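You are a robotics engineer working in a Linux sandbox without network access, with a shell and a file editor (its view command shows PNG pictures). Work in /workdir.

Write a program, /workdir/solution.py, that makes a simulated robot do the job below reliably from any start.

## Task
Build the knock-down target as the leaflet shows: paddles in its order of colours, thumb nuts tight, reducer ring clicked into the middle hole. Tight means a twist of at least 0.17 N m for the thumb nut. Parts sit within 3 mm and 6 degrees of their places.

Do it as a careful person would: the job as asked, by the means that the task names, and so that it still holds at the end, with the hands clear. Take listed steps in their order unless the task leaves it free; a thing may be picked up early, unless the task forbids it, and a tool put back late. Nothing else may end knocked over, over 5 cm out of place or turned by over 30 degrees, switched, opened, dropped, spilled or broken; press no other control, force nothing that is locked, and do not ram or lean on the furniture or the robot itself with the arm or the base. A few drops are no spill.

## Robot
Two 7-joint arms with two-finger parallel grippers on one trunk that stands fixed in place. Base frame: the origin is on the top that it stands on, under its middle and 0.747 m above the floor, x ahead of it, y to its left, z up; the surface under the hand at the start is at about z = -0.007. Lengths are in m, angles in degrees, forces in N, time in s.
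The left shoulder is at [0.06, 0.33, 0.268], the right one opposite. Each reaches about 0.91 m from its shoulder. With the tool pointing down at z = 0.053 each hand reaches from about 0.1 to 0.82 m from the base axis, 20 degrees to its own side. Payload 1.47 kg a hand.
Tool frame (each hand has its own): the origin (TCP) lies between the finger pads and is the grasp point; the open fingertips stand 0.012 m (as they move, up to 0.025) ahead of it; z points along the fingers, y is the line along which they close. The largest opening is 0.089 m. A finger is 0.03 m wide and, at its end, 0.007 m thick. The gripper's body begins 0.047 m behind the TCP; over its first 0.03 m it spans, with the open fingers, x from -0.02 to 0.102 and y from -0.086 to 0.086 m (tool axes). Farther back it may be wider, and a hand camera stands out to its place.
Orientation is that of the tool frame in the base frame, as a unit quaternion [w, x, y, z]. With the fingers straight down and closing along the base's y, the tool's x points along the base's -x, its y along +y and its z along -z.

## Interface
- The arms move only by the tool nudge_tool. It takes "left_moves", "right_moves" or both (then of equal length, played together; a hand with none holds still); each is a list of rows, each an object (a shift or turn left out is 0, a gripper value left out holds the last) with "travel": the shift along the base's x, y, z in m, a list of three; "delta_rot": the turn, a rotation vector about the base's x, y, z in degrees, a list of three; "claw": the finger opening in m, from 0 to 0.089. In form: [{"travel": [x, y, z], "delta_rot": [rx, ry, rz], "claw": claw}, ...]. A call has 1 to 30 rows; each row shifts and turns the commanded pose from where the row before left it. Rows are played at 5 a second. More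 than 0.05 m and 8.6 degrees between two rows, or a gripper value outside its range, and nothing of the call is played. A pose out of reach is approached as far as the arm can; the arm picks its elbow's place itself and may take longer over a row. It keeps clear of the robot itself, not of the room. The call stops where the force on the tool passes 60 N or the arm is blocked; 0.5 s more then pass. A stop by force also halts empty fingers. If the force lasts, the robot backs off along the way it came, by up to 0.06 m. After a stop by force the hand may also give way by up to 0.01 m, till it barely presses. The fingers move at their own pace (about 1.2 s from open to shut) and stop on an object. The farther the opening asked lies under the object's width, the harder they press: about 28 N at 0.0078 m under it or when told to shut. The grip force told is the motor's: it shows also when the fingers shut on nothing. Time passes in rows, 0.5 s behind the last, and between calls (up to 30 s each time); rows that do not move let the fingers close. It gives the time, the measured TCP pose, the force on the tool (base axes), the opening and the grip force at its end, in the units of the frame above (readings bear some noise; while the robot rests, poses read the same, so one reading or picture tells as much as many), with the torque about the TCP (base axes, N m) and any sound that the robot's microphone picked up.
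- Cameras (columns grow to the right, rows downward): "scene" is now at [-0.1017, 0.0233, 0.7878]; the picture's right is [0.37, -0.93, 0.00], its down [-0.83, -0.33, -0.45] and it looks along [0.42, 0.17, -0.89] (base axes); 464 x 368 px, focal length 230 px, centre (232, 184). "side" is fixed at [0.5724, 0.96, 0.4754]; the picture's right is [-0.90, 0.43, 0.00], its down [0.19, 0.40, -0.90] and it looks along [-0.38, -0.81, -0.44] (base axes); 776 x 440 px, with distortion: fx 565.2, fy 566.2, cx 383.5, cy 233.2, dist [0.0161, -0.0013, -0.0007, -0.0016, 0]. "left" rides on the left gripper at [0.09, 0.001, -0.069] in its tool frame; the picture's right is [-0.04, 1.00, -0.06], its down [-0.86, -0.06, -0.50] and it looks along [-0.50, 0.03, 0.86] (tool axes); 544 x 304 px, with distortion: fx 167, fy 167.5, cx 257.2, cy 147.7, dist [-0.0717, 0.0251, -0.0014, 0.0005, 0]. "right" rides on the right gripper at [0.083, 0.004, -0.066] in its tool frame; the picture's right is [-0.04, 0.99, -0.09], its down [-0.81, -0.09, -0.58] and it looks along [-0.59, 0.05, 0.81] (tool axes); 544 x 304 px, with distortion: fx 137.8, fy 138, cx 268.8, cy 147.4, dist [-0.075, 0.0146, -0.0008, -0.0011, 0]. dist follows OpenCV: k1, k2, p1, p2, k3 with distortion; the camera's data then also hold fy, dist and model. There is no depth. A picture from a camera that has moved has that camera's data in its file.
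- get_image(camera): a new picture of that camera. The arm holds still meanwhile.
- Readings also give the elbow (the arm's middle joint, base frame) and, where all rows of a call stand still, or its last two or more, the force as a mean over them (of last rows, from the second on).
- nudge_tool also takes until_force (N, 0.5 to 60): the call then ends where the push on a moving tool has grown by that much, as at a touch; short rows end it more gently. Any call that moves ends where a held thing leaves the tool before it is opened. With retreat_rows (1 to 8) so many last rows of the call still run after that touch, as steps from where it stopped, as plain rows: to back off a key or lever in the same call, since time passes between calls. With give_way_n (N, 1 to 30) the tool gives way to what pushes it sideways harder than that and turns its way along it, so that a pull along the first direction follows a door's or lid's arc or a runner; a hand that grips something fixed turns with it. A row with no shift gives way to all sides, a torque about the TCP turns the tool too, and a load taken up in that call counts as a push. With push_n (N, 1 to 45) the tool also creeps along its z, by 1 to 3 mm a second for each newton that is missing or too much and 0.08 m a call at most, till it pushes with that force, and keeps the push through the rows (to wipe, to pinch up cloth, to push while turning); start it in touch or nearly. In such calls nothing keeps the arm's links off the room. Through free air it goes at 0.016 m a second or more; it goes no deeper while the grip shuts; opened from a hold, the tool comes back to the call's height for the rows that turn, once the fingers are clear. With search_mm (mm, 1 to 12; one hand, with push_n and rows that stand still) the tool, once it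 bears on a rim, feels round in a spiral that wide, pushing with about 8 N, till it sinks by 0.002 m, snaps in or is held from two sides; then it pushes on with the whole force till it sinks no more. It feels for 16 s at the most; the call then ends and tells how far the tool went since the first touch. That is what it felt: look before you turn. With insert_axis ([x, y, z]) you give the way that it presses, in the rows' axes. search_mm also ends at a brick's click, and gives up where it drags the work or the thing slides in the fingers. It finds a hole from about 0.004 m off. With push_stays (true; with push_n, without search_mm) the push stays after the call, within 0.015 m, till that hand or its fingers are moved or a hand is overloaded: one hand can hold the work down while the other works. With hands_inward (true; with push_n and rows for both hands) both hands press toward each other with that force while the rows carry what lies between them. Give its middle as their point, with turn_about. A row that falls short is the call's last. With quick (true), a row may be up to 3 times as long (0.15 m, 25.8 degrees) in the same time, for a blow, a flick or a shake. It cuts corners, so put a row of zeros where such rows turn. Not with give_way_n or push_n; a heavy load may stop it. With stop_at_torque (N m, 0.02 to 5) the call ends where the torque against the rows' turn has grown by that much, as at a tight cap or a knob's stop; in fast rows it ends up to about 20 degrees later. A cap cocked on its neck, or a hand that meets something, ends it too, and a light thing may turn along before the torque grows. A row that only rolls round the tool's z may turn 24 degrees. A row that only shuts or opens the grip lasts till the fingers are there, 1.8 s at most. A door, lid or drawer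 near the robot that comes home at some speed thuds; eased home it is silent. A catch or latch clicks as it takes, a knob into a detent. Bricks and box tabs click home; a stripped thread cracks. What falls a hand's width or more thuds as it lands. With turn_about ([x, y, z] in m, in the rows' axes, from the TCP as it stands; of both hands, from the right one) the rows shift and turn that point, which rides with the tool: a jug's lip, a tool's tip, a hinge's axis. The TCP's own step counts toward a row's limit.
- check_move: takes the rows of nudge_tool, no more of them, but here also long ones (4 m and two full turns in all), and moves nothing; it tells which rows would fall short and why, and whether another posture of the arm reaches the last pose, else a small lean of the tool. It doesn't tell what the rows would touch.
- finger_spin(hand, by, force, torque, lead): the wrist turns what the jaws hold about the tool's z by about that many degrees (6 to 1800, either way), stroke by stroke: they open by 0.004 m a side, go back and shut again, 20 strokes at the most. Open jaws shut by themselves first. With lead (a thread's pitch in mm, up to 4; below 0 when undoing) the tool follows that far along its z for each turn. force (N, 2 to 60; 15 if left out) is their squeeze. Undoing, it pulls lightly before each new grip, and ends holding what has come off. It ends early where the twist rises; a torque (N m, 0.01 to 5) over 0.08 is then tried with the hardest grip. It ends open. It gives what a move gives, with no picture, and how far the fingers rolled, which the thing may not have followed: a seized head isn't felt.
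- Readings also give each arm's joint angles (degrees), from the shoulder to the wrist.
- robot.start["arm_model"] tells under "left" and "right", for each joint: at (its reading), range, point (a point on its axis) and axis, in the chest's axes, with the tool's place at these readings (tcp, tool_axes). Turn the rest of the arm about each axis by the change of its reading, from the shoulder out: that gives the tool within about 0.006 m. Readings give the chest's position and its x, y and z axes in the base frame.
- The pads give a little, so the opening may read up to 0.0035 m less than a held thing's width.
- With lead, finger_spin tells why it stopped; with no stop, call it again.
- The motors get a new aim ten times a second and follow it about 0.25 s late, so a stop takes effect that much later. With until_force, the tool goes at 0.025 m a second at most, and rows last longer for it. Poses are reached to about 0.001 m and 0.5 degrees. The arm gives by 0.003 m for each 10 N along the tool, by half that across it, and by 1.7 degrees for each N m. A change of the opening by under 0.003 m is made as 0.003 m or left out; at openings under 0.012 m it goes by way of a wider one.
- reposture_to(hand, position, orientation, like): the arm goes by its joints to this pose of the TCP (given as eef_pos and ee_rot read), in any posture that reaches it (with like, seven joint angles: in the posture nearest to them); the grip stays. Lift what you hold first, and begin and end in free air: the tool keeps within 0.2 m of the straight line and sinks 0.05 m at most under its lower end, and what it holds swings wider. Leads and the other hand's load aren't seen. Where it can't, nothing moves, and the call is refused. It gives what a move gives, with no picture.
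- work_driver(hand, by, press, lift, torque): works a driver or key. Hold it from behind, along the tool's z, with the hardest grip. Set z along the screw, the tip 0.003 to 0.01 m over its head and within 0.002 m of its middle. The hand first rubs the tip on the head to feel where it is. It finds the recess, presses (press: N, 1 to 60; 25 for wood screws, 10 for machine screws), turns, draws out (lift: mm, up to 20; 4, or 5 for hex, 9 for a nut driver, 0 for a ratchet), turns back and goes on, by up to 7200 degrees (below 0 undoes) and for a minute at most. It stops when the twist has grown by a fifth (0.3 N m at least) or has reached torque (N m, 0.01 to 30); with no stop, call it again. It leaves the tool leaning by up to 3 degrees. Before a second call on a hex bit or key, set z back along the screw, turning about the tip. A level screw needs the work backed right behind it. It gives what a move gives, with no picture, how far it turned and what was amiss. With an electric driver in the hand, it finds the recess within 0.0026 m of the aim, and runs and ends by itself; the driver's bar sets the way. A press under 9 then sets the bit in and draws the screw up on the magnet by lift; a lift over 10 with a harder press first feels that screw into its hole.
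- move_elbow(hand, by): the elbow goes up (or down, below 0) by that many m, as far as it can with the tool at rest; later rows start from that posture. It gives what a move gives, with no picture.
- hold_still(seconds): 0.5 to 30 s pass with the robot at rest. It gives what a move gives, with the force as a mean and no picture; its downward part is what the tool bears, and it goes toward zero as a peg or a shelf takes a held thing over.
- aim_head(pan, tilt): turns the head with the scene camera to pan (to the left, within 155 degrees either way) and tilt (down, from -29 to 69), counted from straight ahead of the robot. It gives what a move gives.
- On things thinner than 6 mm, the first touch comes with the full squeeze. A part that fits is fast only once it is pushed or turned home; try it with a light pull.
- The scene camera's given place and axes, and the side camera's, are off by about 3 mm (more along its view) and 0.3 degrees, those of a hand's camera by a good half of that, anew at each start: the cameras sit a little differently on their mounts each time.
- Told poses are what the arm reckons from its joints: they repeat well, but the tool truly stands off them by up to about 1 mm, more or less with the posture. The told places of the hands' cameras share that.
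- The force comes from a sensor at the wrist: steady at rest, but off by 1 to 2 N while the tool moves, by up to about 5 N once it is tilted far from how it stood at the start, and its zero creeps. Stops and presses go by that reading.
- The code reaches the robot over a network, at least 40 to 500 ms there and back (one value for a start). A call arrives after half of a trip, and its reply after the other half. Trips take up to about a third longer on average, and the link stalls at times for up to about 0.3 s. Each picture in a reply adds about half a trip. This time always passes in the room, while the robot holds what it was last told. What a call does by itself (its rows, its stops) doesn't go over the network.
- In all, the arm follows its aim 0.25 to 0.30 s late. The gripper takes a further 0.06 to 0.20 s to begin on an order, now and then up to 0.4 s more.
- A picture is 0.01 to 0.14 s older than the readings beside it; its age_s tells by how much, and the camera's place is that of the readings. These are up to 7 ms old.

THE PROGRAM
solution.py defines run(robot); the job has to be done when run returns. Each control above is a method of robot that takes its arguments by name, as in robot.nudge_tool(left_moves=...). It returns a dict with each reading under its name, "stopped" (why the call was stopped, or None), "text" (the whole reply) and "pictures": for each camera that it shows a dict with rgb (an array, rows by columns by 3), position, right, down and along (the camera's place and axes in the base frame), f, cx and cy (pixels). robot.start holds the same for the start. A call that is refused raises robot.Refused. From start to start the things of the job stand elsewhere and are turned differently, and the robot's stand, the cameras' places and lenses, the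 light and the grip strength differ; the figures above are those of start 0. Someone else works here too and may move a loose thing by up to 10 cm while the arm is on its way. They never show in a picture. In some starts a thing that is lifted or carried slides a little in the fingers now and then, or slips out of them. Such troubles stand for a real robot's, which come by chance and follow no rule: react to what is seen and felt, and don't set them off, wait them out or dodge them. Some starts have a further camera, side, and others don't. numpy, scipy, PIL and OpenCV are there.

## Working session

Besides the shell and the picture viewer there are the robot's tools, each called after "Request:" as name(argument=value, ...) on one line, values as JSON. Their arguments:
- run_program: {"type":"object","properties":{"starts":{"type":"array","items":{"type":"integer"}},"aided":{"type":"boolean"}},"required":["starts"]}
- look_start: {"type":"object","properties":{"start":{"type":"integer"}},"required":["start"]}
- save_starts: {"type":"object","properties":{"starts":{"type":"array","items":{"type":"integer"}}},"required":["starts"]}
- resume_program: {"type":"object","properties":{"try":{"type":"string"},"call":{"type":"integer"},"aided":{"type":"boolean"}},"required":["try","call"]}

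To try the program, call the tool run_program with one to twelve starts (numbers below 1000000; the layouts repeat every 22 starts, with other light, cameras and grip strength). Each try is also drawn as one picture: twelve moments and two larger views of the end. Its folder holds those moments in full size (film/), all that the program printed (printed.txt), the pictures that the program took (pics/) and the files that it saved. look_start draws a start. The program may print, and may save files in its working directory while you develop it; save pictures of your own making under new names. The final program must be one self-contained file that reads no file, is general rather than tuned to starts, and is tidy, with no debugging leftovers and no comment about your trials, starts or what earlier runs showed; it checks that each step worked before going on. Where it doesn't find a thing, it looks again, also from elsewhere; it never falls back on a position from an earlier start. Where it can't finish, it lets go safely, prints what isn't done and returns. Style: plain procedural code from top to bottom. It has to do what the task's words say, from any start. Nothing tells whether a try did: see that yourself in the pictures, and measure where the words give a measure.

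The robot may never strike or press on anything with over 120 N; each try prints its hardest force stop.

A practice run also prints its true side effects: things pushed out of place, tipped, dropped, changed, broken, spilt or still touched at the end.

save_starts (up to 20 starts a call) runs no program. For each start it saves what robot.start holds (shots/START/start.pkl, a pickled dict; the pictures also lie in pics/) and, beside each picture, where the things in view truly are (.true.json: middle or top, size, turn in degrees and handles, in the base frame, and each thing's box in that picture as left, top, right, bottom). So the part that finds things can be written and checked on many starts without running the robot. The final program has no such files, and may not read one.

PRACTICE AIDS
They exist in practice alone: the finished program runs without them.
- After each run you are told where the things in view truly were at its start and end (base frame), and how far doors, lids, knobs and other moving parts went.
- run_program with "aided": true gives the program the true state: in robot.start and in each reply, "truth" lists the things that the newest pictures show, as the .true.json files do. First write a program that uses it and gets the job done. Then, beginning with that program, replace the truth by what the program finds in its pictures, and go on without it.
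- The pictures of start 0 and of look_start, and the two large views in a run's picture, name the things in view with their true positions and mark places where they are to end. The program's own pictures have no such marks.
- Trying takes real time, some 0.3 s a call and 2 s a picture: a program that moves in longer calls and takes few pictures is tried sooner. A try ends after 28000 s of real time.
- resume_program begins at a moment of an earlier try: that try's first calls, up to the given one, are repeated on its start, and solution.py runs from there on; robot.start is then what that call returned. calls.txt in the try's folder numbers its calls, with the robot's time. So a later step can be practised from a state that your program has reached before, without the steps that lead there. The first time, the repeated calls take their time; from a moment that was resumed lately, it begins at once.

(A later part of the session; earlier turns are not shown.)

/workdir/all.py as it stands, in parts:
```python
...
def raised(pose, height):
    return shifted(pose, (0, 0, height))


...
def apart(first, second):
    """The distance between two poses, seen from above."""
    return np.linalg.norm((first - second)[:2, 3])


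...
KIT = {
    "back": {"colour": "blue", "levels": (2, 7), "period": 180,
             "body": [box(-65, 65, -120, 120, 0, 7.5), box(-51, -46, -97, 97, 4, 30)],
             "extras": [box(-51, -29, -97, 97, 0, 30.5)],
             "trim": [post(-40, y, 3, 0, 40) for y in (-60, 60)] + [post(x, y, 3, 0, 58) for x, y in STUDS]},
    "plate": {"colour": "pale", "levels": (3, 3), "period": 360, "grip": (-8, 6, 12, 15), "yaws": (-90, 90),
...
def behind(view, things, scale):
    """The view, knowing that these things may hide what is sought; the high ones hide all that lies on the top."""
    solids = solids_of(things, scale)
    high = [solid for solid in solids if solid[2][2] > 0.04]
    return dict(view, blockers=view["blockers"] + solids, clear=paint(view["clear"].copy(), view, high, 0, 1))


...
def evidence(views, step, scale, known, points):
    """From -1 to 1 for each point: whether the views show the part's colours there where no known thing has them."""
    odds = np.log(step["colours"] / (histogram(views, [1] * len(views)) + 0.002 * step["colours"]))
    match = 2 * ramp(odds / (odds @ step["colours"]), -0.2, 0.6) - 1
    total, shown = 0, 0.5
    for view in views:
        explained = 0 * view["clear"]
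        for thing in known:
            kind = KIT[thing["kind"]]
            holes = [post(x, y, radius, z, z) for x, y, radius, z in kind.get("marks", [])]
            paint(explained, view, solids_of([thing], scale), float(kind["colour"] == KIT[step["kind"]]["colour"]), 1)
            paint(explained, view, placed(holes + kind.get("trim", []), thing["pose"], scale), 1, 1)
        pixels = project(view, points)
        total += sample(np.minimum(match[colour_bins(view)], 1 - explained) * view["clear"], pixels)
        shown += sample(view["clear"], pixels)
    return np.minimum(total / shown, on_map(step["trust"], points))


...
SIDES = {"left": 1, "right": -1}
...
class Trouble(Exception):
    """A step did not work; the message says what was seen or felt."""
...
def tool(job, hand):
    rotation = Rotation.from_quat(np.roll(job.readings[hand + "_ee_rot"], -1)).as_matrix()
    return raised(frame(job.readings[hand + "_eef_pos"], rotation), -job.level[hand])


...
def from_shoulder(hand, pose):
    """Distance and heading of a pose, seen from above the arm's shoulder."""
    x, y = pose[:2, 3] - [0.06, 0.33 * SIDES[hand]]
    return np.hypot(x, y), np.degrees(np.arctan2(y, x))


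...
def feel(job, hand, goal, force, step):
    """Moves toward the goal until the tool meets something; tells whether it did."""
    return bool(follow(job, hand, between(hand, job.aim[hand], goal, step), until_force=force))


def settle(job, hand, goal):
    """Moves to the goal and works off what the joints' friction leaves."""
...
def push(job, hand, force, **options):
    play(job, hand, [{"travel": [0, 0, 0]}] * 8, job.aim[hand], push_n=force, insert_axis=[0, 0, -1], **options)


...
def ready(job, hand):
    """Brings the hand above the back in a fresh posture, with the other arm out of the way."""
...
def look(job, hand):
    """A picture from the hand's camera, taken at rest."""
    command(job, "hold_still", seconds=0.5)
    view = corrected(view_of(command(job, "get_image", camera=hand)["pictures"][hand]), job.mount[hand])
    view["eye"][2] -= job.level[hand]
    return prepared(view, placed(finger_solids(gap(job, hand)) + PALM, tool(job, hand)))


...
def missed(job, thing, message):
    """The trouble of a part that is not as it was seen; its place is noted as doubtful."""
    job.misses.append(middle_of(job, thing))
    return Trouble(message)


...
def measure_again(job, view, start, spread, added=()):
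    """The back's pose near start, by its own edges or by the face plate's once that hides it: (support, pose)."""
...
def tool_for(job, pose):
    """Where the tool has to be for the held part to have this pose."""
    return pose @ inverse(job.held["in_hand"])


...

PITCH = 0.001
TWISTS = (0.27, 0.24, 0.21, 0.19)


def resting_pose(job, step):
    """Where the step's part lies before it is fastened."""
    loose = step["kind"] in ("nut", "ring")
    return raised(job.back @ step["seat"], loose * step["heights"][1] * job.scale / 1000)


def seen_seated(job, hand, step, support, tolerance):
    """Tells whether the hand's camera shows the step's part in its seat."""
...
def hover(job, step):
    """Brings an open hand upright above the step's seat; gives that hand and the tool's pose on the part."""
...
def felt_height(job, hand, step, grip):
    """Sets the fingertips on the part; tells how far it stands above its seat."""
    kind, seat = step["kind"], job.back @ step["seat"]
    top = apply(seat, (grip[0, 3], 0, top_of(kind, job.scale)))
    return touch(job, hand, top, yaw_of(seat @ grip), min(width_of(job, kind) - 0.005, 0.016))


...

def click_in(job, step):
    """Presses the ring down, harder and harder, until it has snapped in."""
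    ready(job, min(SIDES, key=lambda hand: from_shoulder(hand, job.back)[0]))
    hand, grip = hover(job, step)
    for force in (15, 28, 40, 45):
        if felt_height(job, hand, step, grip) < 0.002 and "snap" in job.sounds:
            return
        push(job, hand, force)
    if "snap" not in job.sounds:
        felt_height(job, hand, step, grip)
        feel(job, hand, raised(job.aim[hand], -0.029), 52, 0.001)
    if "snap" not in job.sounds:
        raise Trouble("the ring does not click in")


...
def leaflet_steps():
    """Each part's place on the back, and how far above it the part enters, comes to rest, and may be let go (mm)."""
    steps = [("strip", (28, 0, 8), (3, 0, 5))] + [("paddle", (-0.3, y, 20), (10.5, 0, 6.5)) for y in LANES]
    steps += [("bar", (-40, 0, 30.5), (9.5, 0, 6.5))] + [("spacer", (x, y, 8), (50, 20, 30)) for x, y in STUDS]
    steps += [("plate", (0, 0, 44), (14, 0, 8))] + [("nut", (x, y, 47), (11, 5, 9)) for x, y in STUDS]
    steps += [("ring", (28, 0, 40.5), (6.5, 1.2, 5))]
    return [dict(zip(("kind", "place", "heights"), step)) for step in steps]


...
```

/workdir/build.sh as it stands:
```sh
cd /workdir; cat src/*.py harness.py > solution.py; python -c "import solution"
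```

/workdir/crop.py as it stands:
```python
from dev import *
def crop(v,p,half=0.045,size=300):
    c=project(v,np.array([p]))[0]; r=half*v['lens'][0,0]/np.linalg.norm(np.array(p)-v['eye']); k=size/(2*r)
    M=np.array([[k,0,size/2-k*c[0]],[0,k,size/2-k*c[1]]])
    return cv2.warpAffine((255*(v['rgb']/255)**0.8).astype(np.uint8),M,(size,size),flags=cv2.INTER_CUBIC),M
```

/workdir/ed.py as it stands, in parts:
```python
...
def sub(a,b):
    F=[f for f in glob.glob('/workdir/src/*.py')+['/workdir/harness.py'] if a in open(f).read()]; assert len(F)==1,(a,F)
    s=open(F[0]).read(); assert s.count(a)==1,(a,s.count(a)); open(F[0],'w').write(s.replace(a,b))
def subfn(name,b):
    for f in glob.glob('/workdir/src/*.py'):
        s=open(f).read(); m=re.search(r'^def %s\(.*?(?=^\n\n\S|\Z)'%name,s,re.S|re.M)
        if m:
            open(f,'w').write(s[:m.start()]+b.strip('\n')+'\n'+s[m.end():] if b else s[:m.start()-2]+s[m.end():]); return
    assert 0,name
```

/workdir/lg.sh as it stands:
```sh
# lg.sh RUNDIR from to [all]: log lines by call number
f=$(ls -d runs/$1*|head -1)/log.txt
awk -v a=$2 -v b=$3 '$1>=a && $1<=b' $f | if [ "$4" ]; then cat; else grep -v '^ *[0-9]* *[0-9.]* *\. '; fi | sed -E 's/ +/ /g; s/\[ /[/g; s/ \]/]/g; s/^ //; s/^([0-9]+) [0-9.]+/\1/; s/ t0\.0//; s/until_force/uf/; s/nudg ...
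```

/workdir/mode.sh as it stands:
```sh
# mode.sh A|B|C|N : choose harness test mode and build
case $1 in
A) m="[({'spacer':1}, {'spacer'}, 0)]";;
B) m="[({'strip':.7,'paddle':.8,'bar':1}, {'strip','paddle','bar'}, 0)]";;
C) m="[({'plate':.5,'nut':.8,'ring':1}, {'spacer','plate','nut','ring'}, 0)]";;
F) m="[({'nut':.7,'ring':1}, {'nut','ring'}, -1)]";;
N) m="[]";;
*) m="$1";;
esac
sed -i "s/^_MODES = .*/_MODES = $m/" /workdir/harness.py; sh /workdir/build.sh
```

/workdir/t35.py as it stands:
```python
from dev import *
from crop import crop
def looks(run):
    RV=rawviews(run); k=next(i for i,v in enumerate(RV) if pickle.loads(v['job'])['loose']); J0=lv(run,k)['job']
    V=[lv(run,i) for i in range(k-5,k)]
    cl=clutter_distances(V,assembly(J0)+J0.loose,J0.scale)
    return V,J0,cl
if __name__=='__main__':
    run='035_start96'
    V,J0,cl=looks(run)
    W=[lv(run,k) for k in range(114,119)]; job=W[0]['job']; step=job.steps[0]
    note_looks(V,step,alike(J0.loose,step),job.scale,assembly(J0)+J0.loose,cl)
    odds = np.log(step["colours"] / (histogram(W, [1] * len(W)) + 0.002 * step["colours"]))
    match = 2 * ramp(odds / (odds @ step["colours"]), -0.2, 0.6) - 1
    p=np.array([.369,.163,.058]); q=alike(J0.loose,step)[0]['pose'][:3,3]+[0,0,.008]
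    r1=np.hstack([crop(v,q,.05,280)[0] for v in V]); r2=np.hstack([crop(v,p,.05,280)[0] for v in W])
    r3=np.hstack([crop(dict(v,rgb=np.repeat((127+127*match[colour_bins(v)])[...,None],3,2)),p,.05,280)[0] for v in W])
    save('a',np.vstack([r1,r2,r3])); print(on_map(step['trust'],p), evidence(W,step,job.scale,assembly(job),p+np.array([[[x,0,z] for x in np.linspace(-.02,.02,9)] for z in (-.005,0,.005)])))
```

View /workdir/v/a.png

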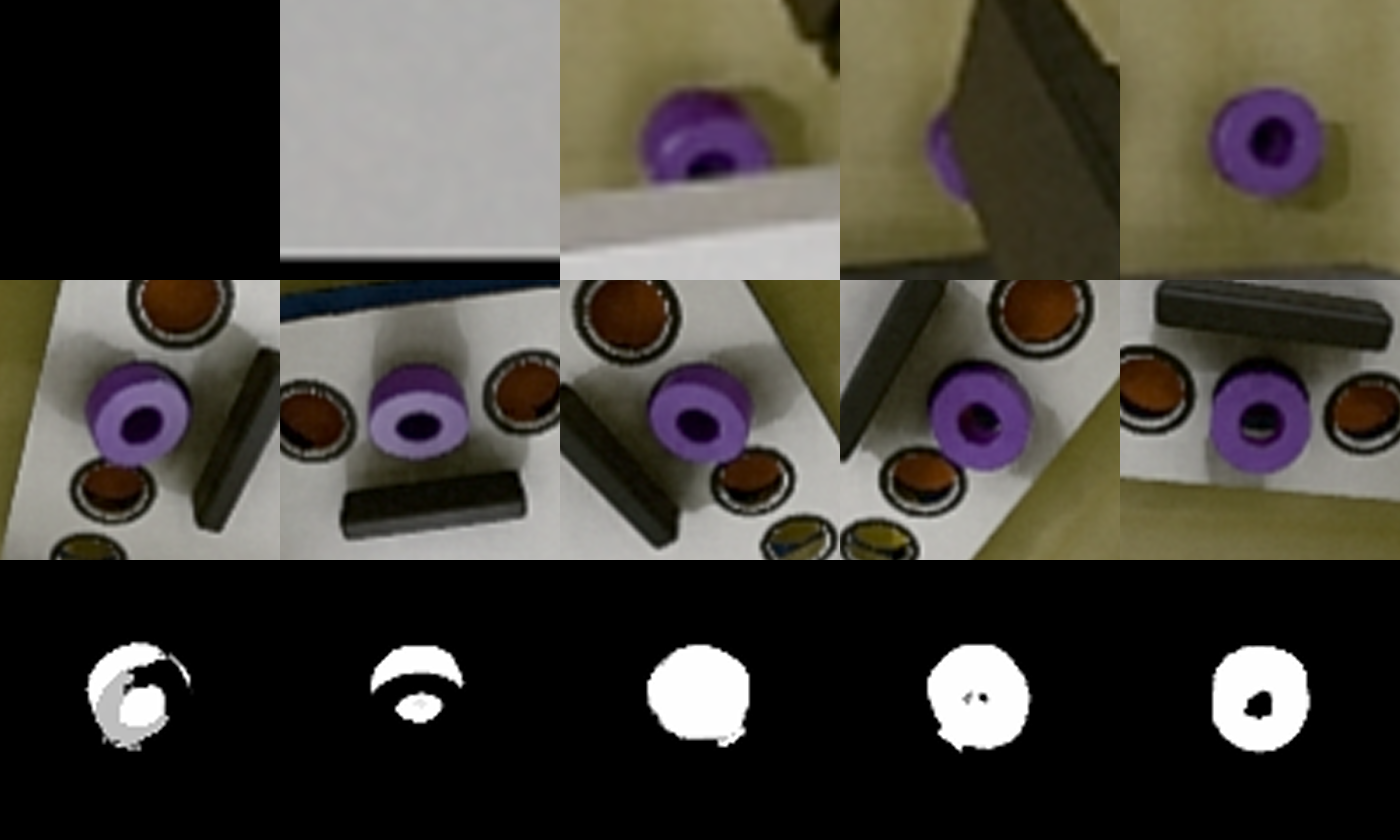

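```bash
cd /workdir; cp -r src src_v7; cat ed.py; cat > e8.py <<'E'
from ed import *
sub('''    total, shown = 0, 0.5
    for view in views:
        explained = 0 * view["clear"]
        for thing in known:
''','''    total, shown, colour = 0, 0.5, KIT[step["kind"]]["colour"]
    for view in views:
        explained = 0 * view["clear"]
        for thing in known if colour != "purple" else ():
''')
sub('''float(kind["colour"] == KIT[step["kind"]]["colour"]), 1)''','''float(kind["colour"] == colour), 1)''')
subfn('insert','''def work_in(job, hand, low_enough):
    """Presses the held part down lightly while it sinks, and feels round if it stays on a rim."""
    before = np.inf
    while low_enough < tool(job, hand)[2, 3] < before - 0.005:
        before = tool(job, hand)[2, 3]
        push(job, hand, 8)
    if tool(job, hand)[2, 3] > low_enough:
        push(job, hand, 8, search_mm=4)


def insert(job, hand, step):
    """Lowers the held part into its seat; tells whether it went right in.

    The ring is only set down softly, since it cocks between the fingers when it is pressed on a rim.
    """
    entry, rest, most = np.array(step["heights"]) * job.scale / 1000
    view = behind(look(job, hand), [dict(job.held, pose=tool(job, hand) @ job.held["in_hand"])], job.scale)
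    support, back = measure_again(job, view, job.back, (0.001, 0.001, 0, 0, 0, 0.2))
    if support > 0.55:
        job.back = back
    goal = tool_for(job, job.back @ step["seat"])
    if feel(job, hand, raised(goal, entry + 0.009), 6, 0.005):
        raise Trouble(f"something is in the way above the {step['kind']}'s place")
    settle(job, hand, raised(goal, entry + 0.004))
    if step["kind"] == "ring":
        feel(job, hand, raised(goal, rest - 0.006), 3, 0.001)
    else:
        feel(job, hand, raised(goal, rest - 0.006), 6, 0.0012)
        work_in(job, hand, goal[2, 3] + rest + 0.0015)
    height = (tool(job, hand) - goal)[2, 3]
    if height > most or apart(tool(job, hand), goal) > 0.012:
        raise missed(job, job.held, f"the {step['kind']} does not go into its place")
    return height < rest + 0.0015
''')
subfn('inspect','''def rub_in(job, hand, step, grip):
    """Rubs the ring round under the fingertips while it lies on the hole's rim; tells whether it is in the hole."""
    height = felt_height(job, hand, step, grip)
    for reach in (4, 6, 9):
        if 0.003 < height < 0.011:
            push(job, hand, 8, search_mm=reach)
            height = felt_height(job, hand, step, grip)
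    return abs(height) <= 0.003


def inspect(job, step):
    """Tells by sight and by touch whether the step's part is in its seat."""
    hand, grip = hover(job, step)
    if step["kind"] == "ring":
        return rub_in(job, hand, step, grip)
    if not seen_seated(job, hand, step, 0.25, 0.005):
        return False
    return -0.003 < felt_height(job, hand, step, grip) < (resting_pose(job, step) - step["seat"])[2, 3] + 0.002
''')
subfn('click_in','''def has_clicked(job):
    return job.sounds.rfind("snap") > job.sounds.rfind("pop")


def click_in(job, step):
    """Presses the ring down, harder and harder, until it has snapped in."""
    ready(job, min(SIDES, key=lambda hand: from_shoulder(hand, job.back)[0]))
    hand, grip = hover(job, step)
    forces = [15, 28, 40, 45, 52]
    while rub_in(job, hand, step, grip):
        if has_clicked(job):
            return
        if not forces:
            break
        if forces[0] <= HARDEST_PUSH:
            push(job, hand, forces.pop(0))
        else:
            feel(job, hand, raised(job.aim[hand], -0.029), forces.pop(0), 0.001)
    raise Trouble("the ring does not click in")
''')
sub('''PITCH = 0.001
''','''PITCH = 0.001
HARDEST_PUSH = 45
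''')
sub('''(6.5, 1.2, 5))]''','''(6.5, 1.2, 12))]''')
E
python3 e8.py; python3 lint.py; python3 t35.py
for s in 89 90; do n=$(grep "hold of the paddle" runs/035_start$s/log.txt | head -1 | awk '{print $1}'); echo == $s; W=220 sh lg.sh 035_start$s $((n-8)) $((n+1)) all; done
```

```text
import re,glob
def sub(a,b):
    F=[f for f in glob.glob('/workdir/src/*.py')+['/workdir/harness.py'] if a in open(f).read()]; assert len(F)==1,(a,F)
    s=open(F[0]).read(); assert s.count(a)==1,(a,s.count(a)); open(F[0],'w').write(s.replace(a,b))
def subfn(name,b):
    for f in glob.glob('/workdir/src/*.py'):
        s=open(f).read(); m=re.search(r'^def %s\(.*?(?=^\n\n\S|\Z)'%name,s,re.S|re.M)
        if m:
            open(f,'w').write(s[:m.start()]+b.strip('\n')+'\n'+s[m.end():] if b else s[:m.start()-2]+s[m.end():]); return
    assert 0,name
unused set()
long [] 1846
1.0 [[-0.8   0.18  0.61  0.88  0.27 -0.08  0.48  0.91 -0.47]
 [-0.44  0.18  0.23  0.72  0.37  0.15  0.45  0.91 -0.09]
 [-0.28  0.    0.18  0.34  0.52  0.64  0.44  0.88 -0.28]]
== 89
274 . l 1 [297.8 209. 189.6] y-27.1 t0.2 F [0.0, 0.0, 0.0] M [0.01, -0.01, 0.0] g 0.0704 0.1 E-13/50 
275 . l 8 [365.6 -41.1 122.3] y-7.8 t0.4 F [0.0, -0.7, -0.2] M [0.1, -0.01, 0.0] g 0.0704 0.0 E-10/53 
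276 . l 1 [374.8 -71.1 112.7] y-5.6 t0.1 F [-0.8, 0.0, -0.3] M [-0.01, -0.11, 0.0] g 0.0704 0.1 E-11/51 
278 = look #39
278 = fit paddle sup 0.82 d [-0.6 -0.6 0.] r[0. 0. 4.6] at [382.8 -72.6 0.] y-5.4 
278 = fit paddle sup 0.09 d [-1.5 2.8 0.] r[0. 0. -4.5] at [433.8 -91.1 0.] y135.5 
278 = find_parts paddle [0.77 yellow]
279 . l 1 [375.1 -70.7 112.8] y-5.5 t0.2 F [-0.2, -0.4, -0.4] M [0.06, -0.04, 0.01] g 0.0227 0.1 E-11/51 
280 . l 14 uf: 6 [374.5 -71.2 47.] y-5.5 t0.1 F [-0.4, -0.2, 0.1] M [0.02, -0.06, 0.0] g 0.0227 0.1 E-12/48 
281 . l 7 uf: 6 [374.7 -71.3 27.4] y-5.5 t0.2 F [-0.2, -0.2, 0.1] M [0.04, -0.03, 0.0] g 0.0227 0.0 E-13/47 
282 . l 1 [374.6 -71.3 27.4] y-5.5 t0.2 F [-0.3, -0.4, -0.1] M [0.06, -0.04, 0.0] g 0.0035 0.0 E-13/47 
282 !!! pick the fingers did not get hold of the paddle
282 > back_off
283 . l 1 [374.6 -71.3 27.4] y-5.5 t0.2 F [-0.5, -0.6, -0.1] M [0.08, -0.07, 0.0] g 0.0096 0.1 E-13/47 
== 90
138 = look #22
138 = fit back sup 0.95 d [0.1 0.4 0.] r[0. 0. 0.] at [328.6 169.6 0.] y2.6 
138 > pick right paddle 
139 . r 1 [328.5 168.6 190.] y61.8 t0.2 F [-0.2, 0.2, -0.1] M [-0.04, -0.02, 0.01] g 0.0704 0.0 E-0/52 
140 . r 8 [415.5 -69.3 112.5] y14.7 t0.3 F [0.1, 0.3, 0.0] M [-0.06, 0.01, 0.01] g 0.0704 0.2 E0/56 
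142 = look #23
142 = fit paddle sup 0.79 d [-2.6 -0.3 0.] r[0. 0. -5.1] at [423.1 -66.9 0.] y14.9 
142 = fit paddle sup 0.71 d [-0.2 0. 0.] r[0. 0. 4.1] at [405.4 -2.6 0.] y-5.9 
142 = fit paddle sup 0.53 d [3.5 -1.1 0.] r[0. 0. -1.7] at [299.1 -55.7 0.] y-1.7 
142 = fit paddle sup 0.12 d [1. 3.5 0.] r[0. 0. 0.6] at [444.6 -31.1 0.] y-69.4 
142 = fit paddle sup 0.33 d [0.9 -0. 0.] r[0. 0. 1.7] at [518.6 47.4 0.] y101.7 
142 = find_parts paddle [0.75 yellow, 0.71 red]
143 . r 1 [415.5 -68.8 112.6] y14.9 t0.2 F [0.1, 0.4, 0.0] M [-0.06, 0.02, 0.01] g 0.0224 0.0 E0/56 
144 . r 13 uf: 6 [415.4 -69. 47.9] y14.8 t0.2 F [0.0, 0.2, 0.1] M [-0.02, 0.01, 0.01] g 0.0224 0.0 E1/54 
145 . r 7 uf: 6 [415.1 -69. 27.2] y14.9 t0.2 F [0.0, 0.1, 0.1] M [-0.01, 0.0, 0.01] g 0.0224 0.0 E2/53 
146 . r 1 [415.1 -69.1 27.4] y14.8 t0.1 F [-0.1, 0.2, -0.1] M [-0.03, 0.0, 0.0] g 0.0033 0.0 E2/53 
146 !!! pick the fingers did not get hold of the paddle
146 > back_off
147 . r 1 [415.1 -69.1 27.4] y14.8 t0.1 F [-0.1, 0.2, 0.0] M [-0.03, 0.0, 0.01] g 0.0084 0.1 E2/53 
```

```bash
cd /workdir; W=200 sh lg.sh 035_start89 283 345 | grep -E "plan|fit paddle sup 0.[6-9]" | head; W=200 sh lg.sh 035_start90 147 200 | grep -E "plan|fit paddle sup 0.[6-9]" | head -8; echo "[('035_start96',1166),('035_start89',1138),('035_start98',1039)]" > resume.txt; sh mode.sh N
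```

```text
312 = fit paddle sup 0.72 d [-0.5 -0.1 0.] r[0. 0. -0.9] at [341.5 9.9 0.] y-10.9 
318 = plan right grasp [333.2 11.5 27.5] y-10.9 release [293.2 126.3 48.6] y2.7 t0.0 w13 checks 3
325 = fit paddle sup 0.77 d [-1.4 -0.3 0.] r[0. 0. -1.3] at [340.1 9.6 0.] y-11.3 
342 = fit paddle sup 0.84 d [-0.1 -0.5 0.] r[0. 0. 0.3] at [300.9 125.2 21.] y2.9 
171 = fit paddle sup 0.72 d [-0. -0.2 0.] r[0. 0. -2.6] at [276. -54.2 0.] y177.4 
171 = fit paddle sup 0.76 d [-0.8 -0.1 0.] r[0. 0. -1.6] at [181.2 9.9 0.] y-21.6 
171 = fit paddle sup 0.74 d [0.3 0.1 0.] r[0. 0. 1.2] at [280.3 -161.9 0.] y-168.8 
171 = fit paddle sup 0.72 d [-0.8 0.3 0.] r[0. 0. 4.1] at [353.2 -99.7 0.] y14.1 
171 = fit paddle sup 0.88 d [-0.9 -0.5 0.] r[0. 0. 3.8] at [405.1 -2.5 0.] y-6.2 
177 = plan right grasp [345. -101.8 27.6] y14.1 release [315.9 254.1 48.8] y2.6 t0.0 w13 checks 3
184 = fit paddle sup 0.67 d [0.1 -0.4 0.] r[0. 0. 0.7] at [281.3 -162.1 0.] y-169.3 
184 = fit paddle sup 0.77 d [-0.5 -0.6 0.] r[0. 0. 3.8] at [352.7 -100.4 0.] y13.8 
```

Request:
resume_program(try="035_start96", call=1166)

```text
start 96: the program ran to its end; ended at 1809 s after 49 calls; force stops 0; side effects: none; picture: runs/038_start96/film.png
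truly, at the start (base frame, m): target back middle [0.338, 0.165, 0.03], turned -93.0 degrees; buffer strip middle [0.501, 0.171, 0.006], turned -87.0 degrees; yellow paddle middle [0.169, -0.092, 0.005], turned -113.0 degrees; orange paddle middle [0.322, -0.158, 0.005], turned -74.0 degrees; red paddle middle [0.404, -0.014, 0.005], turned -81.0 degrees; orange paddle middle [0.423, -0.085, 0.005], turned 86.0 degrees; yellow paddle middle [0.297, -0.055, 0.005], turned 108.0 degrees; keeper bar middle [0.51, -0.083, 0.005], turned -88.0 degrees; spacer middle [0.232, 0.242, 0.018], turned 173.0 degrees; spacer middle [0.2, 0.156, 0.018], turned 179.0 degrees; spacer middle [0.225, 0.067, 0.018], turned 165.0 degrees; spacer middle [0.223, 0.011, 0.018], turned 156.0 degrees; face plate middle [0.342, 0.399, 0.011], turned 16.0 degrees; thumb nut middle [0.446, 0.219, 0.008], turned 170.0 degrees; thumb nut middle [0.435, 0.175, 0.008], turned 180.0 degrees; thumb nut middle [0.455, 0.105, 0.008], turned 168.0 degrees
truly, at the end (base frame, m): target back middle [0.338, 0.165, 0.03], turned -93.0 degrees; buffer strip middle [0.366, 0.164, 0.014], turned -93.0 degrees; yellow paddle middle [0.333, 0.082, 0.026], turned -93.0 degrees; orange paddle middle [0.336, 0.124, 0.026], turned -93.0 degrees; red paddle middle [0.337, 0.165, 0.026], turned -93.0 degrees; orange paddle middle [0.34, 0.206, 0.026], turned -93.0 degrees; yellow paddle middle [0.342, 0.248, 0.026], turned -93.0 degrees; keeper bar middle [0.296, 0.167, 0.037], turned -93.0 degrees; spacer middle [0.288, 0.28, 0.027], turned 131.0 degrees; spacer middle [0.388, 0.05, 0.027], turned 160.0 degrees; spacer middle [0.399, 0.274, 0.027], turned -169.0 degrees; spacer middle [0.277, 0.056, 0.027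], turned 159.0 degrees; face plate middle [0.339, 0.165, 0.057], turned -93.0 degrees; thumb nut middle [0.399, 0.275, 0.056], turned 58.0 degrees; thumb nut middle [0.288, 0.28, 0.056], turned 64.0 degrees; thumb nut middle [0.277, 0.055, 0.056], turned 175.0 degrees
Trying again: RESUMED 035_start96.
The target is built.
/workdir/runs/038_start96 {} calls 49 clock 1808.5 real 91 cpu 1
```

```bash
cd /workdir; W=300 sh lg.sh 038 0 60 all | grep -E "push_n|= touch|inspect|!!!"
cat src/*.py > solution.py; python3 -c "import solution"; head -30 solution.py; wc solution.py
```

```text
22 = touch 7.3
23 . l 8 push_n: 8, search_mm: 4 [366. 166.2 86.] y-2.9 t0.2 F [-1.2, 0.9, 0.3] M [-0.08, -0.14, 0.01] g 0.016 0.0 E-0/57 the left tool went since the first touch: [-0.0048, 0.0046, -0.0068] heard: snap @8 it sank and bears again, or is held from two sides
27 = touch 0.1
27 = inspect True
43 = touch -0.1
"""Builds the knock-down target from its kit.

The hands' cameras find the parts by laying models of their edges on the pictures, and read the order of colours
from the leaflet. Each part is then picked up, felt into its seat and checked there; the nuts are turned until the
wrist feels them tight, and the ring is pressed until it clicks. After a failed step the robot backs off, looks
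again and, if a part has fallen, lays it out properly before it tries anew.
"""

import contextlib
import functools
import itertools
import re
import types

import cv2
import numpy as np
from scipy import ndimage
from scipy.spatial.transform import Rotation


# ---------------------------------------------------------------- poses

def wrap(angle):
    return (angle + 180) % 360 - 180


def turn(vector):
    """Rotation matrix of a rotation vector in degrees."""
    return cv2.Rodrigues(np.radians(np.asarray(vector, float)))[0]

 1845 11476 88728 solution.py
```

View /workdir/runs/038_start96/film.png

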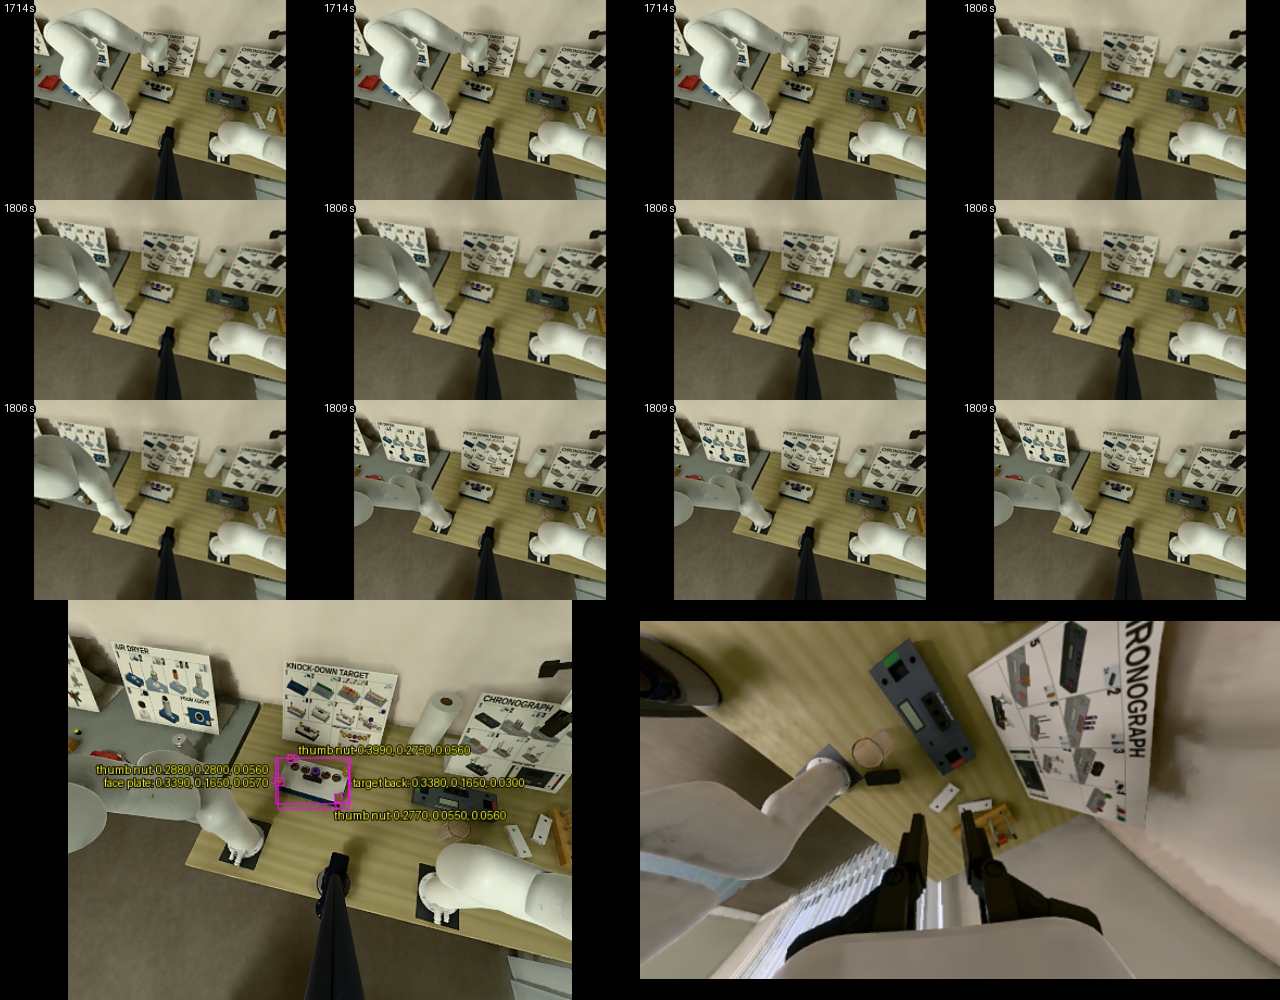

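```bash
cd /workdir; sh mode.sh N
```

```text
(no output)
```

Request:
run_program(starts=[99,100,101,102,103,104,105,106,107,108,109,110])

```text
start 99: the simulator could not run this start; take another

start 100: the simulator could not run this start; take another

start 101: the simulator could not run this start; take another

start 102: the simulator could not run this start; take another

start 103: the simulator could not run this start; take another

start 104: the simulator could not run this start; take another

start 105: the simulator could not run this start; take another

start 106: the simulator could not run this start; take another

start 107: the simulator could not run this start; take another

start 108: the simulator could not run this start; take another

start 109: the simulator could not run this start; take another

start 110: the simulator could not run this start; take another
```

```bash
cd /workdir; df -h . /tmp | cat; free -m; du -sh runs; ls runs | tail -5; python3 -c "import solution; print('imports')"; ps aux --sort=-rss | head -5 | cut -c1-150
```

```text
Filesystem      Size  Used Avail Use% Mounted on
/dev/vda        252G  9.1G   73G  12% /
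/dev/vda        252G  9.1G   73G  12% /
               total        used        free      shared  buff/cache   available
Mem:            3983         386        3539          13         318        3597
Swap:              0           0           0
7.5G	runs
039_start107
039_start108
039_start109
039_start110
039_start99
imports
USER       PID %CPU %MEM    VSZ   RSS TTY      STAT START   TIME COMMAND
root         1  0.4  0.3  67224 14968 ?        S<Ll 02:43   4:38 /process_api --firecracker-init --addr 0.0.0.0:2024 --max-ws-buffer-size 32768 --bloc
agent      450  0.0  0.1   6340  5304 ?        Ss   02:43   0:00 bash /dev/fd/3
agent    14082  0.0  0.1   7112  4212 ?        R    21:25   0:00 ps aux --sort=-rss
```

```bash
cd /workdir; ls -la runs/039_start99 runs/039_start104 | head -20; du -sh runs/035_start88/* ; ls runs/035_start88/pics | wc -l
```

```text
runs/039_start104:
total 176
drwxr-xr-x   4 agent agent  4096 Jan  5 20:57 .
drwxr-xr-x 134 agent agent  4096 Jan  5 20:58 ..
drwxr-xr-x   2 agent agent 53248 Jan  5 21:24 .link
drwxr-xr-x   2 agent agent 12288 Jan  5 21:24 pics
-rw-r--r--   1 agent agent     0 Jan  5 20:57 printed.txt
-rw-r--r--   1 agent agent 98582 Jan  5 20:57 solution.py

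runs/039_start99:
total 192
drwxr-xr-x   4 agent agent  4096 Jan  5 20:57 .
drwxr-xr-x 134 agent agent  4096 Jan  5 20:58 ..
drwxr-xr-x   2 agent agent 69632 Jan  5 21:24 .link
drwxr-xr-x   2 agent agent 12288 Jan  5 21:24 pics
-rw-r--r--   1 agent agent     0 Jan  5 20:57 printed.txt
-rw-r--r--   1 agent agent 98582 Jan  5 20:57 solution.py
28K	runs/035_start88/calls.txt
2.6M	runs/035_start88/film
1.4M	runs/035_start88/film.png
140K	runs/035_start88/log.txt
27M	runs/035_start88/pics
4.0K	runs/035_start88/printed.txt
96K	runs/035_start88/solution.py
25M	runs/035_start88/views.pkl
204
```

```bash
cd /workdir; for d in runs/039_*; do echo -n "$(ls $d/pics | wc -l) $(ls -lt --time-style=+%T $d/pics | sed -n 2p | awk '{print $6}'); "; done
```

```text
210 00:00:00; 208 00:00:00; 226 00:00:00; 342 00:00:00; 190 00:00:00; 192 00:00:00; 248 00:00:00; 182 00:00:00; 192 00:00:00; 214 00:00:00; 300 00:00:00; 204 00:00:00; 
```

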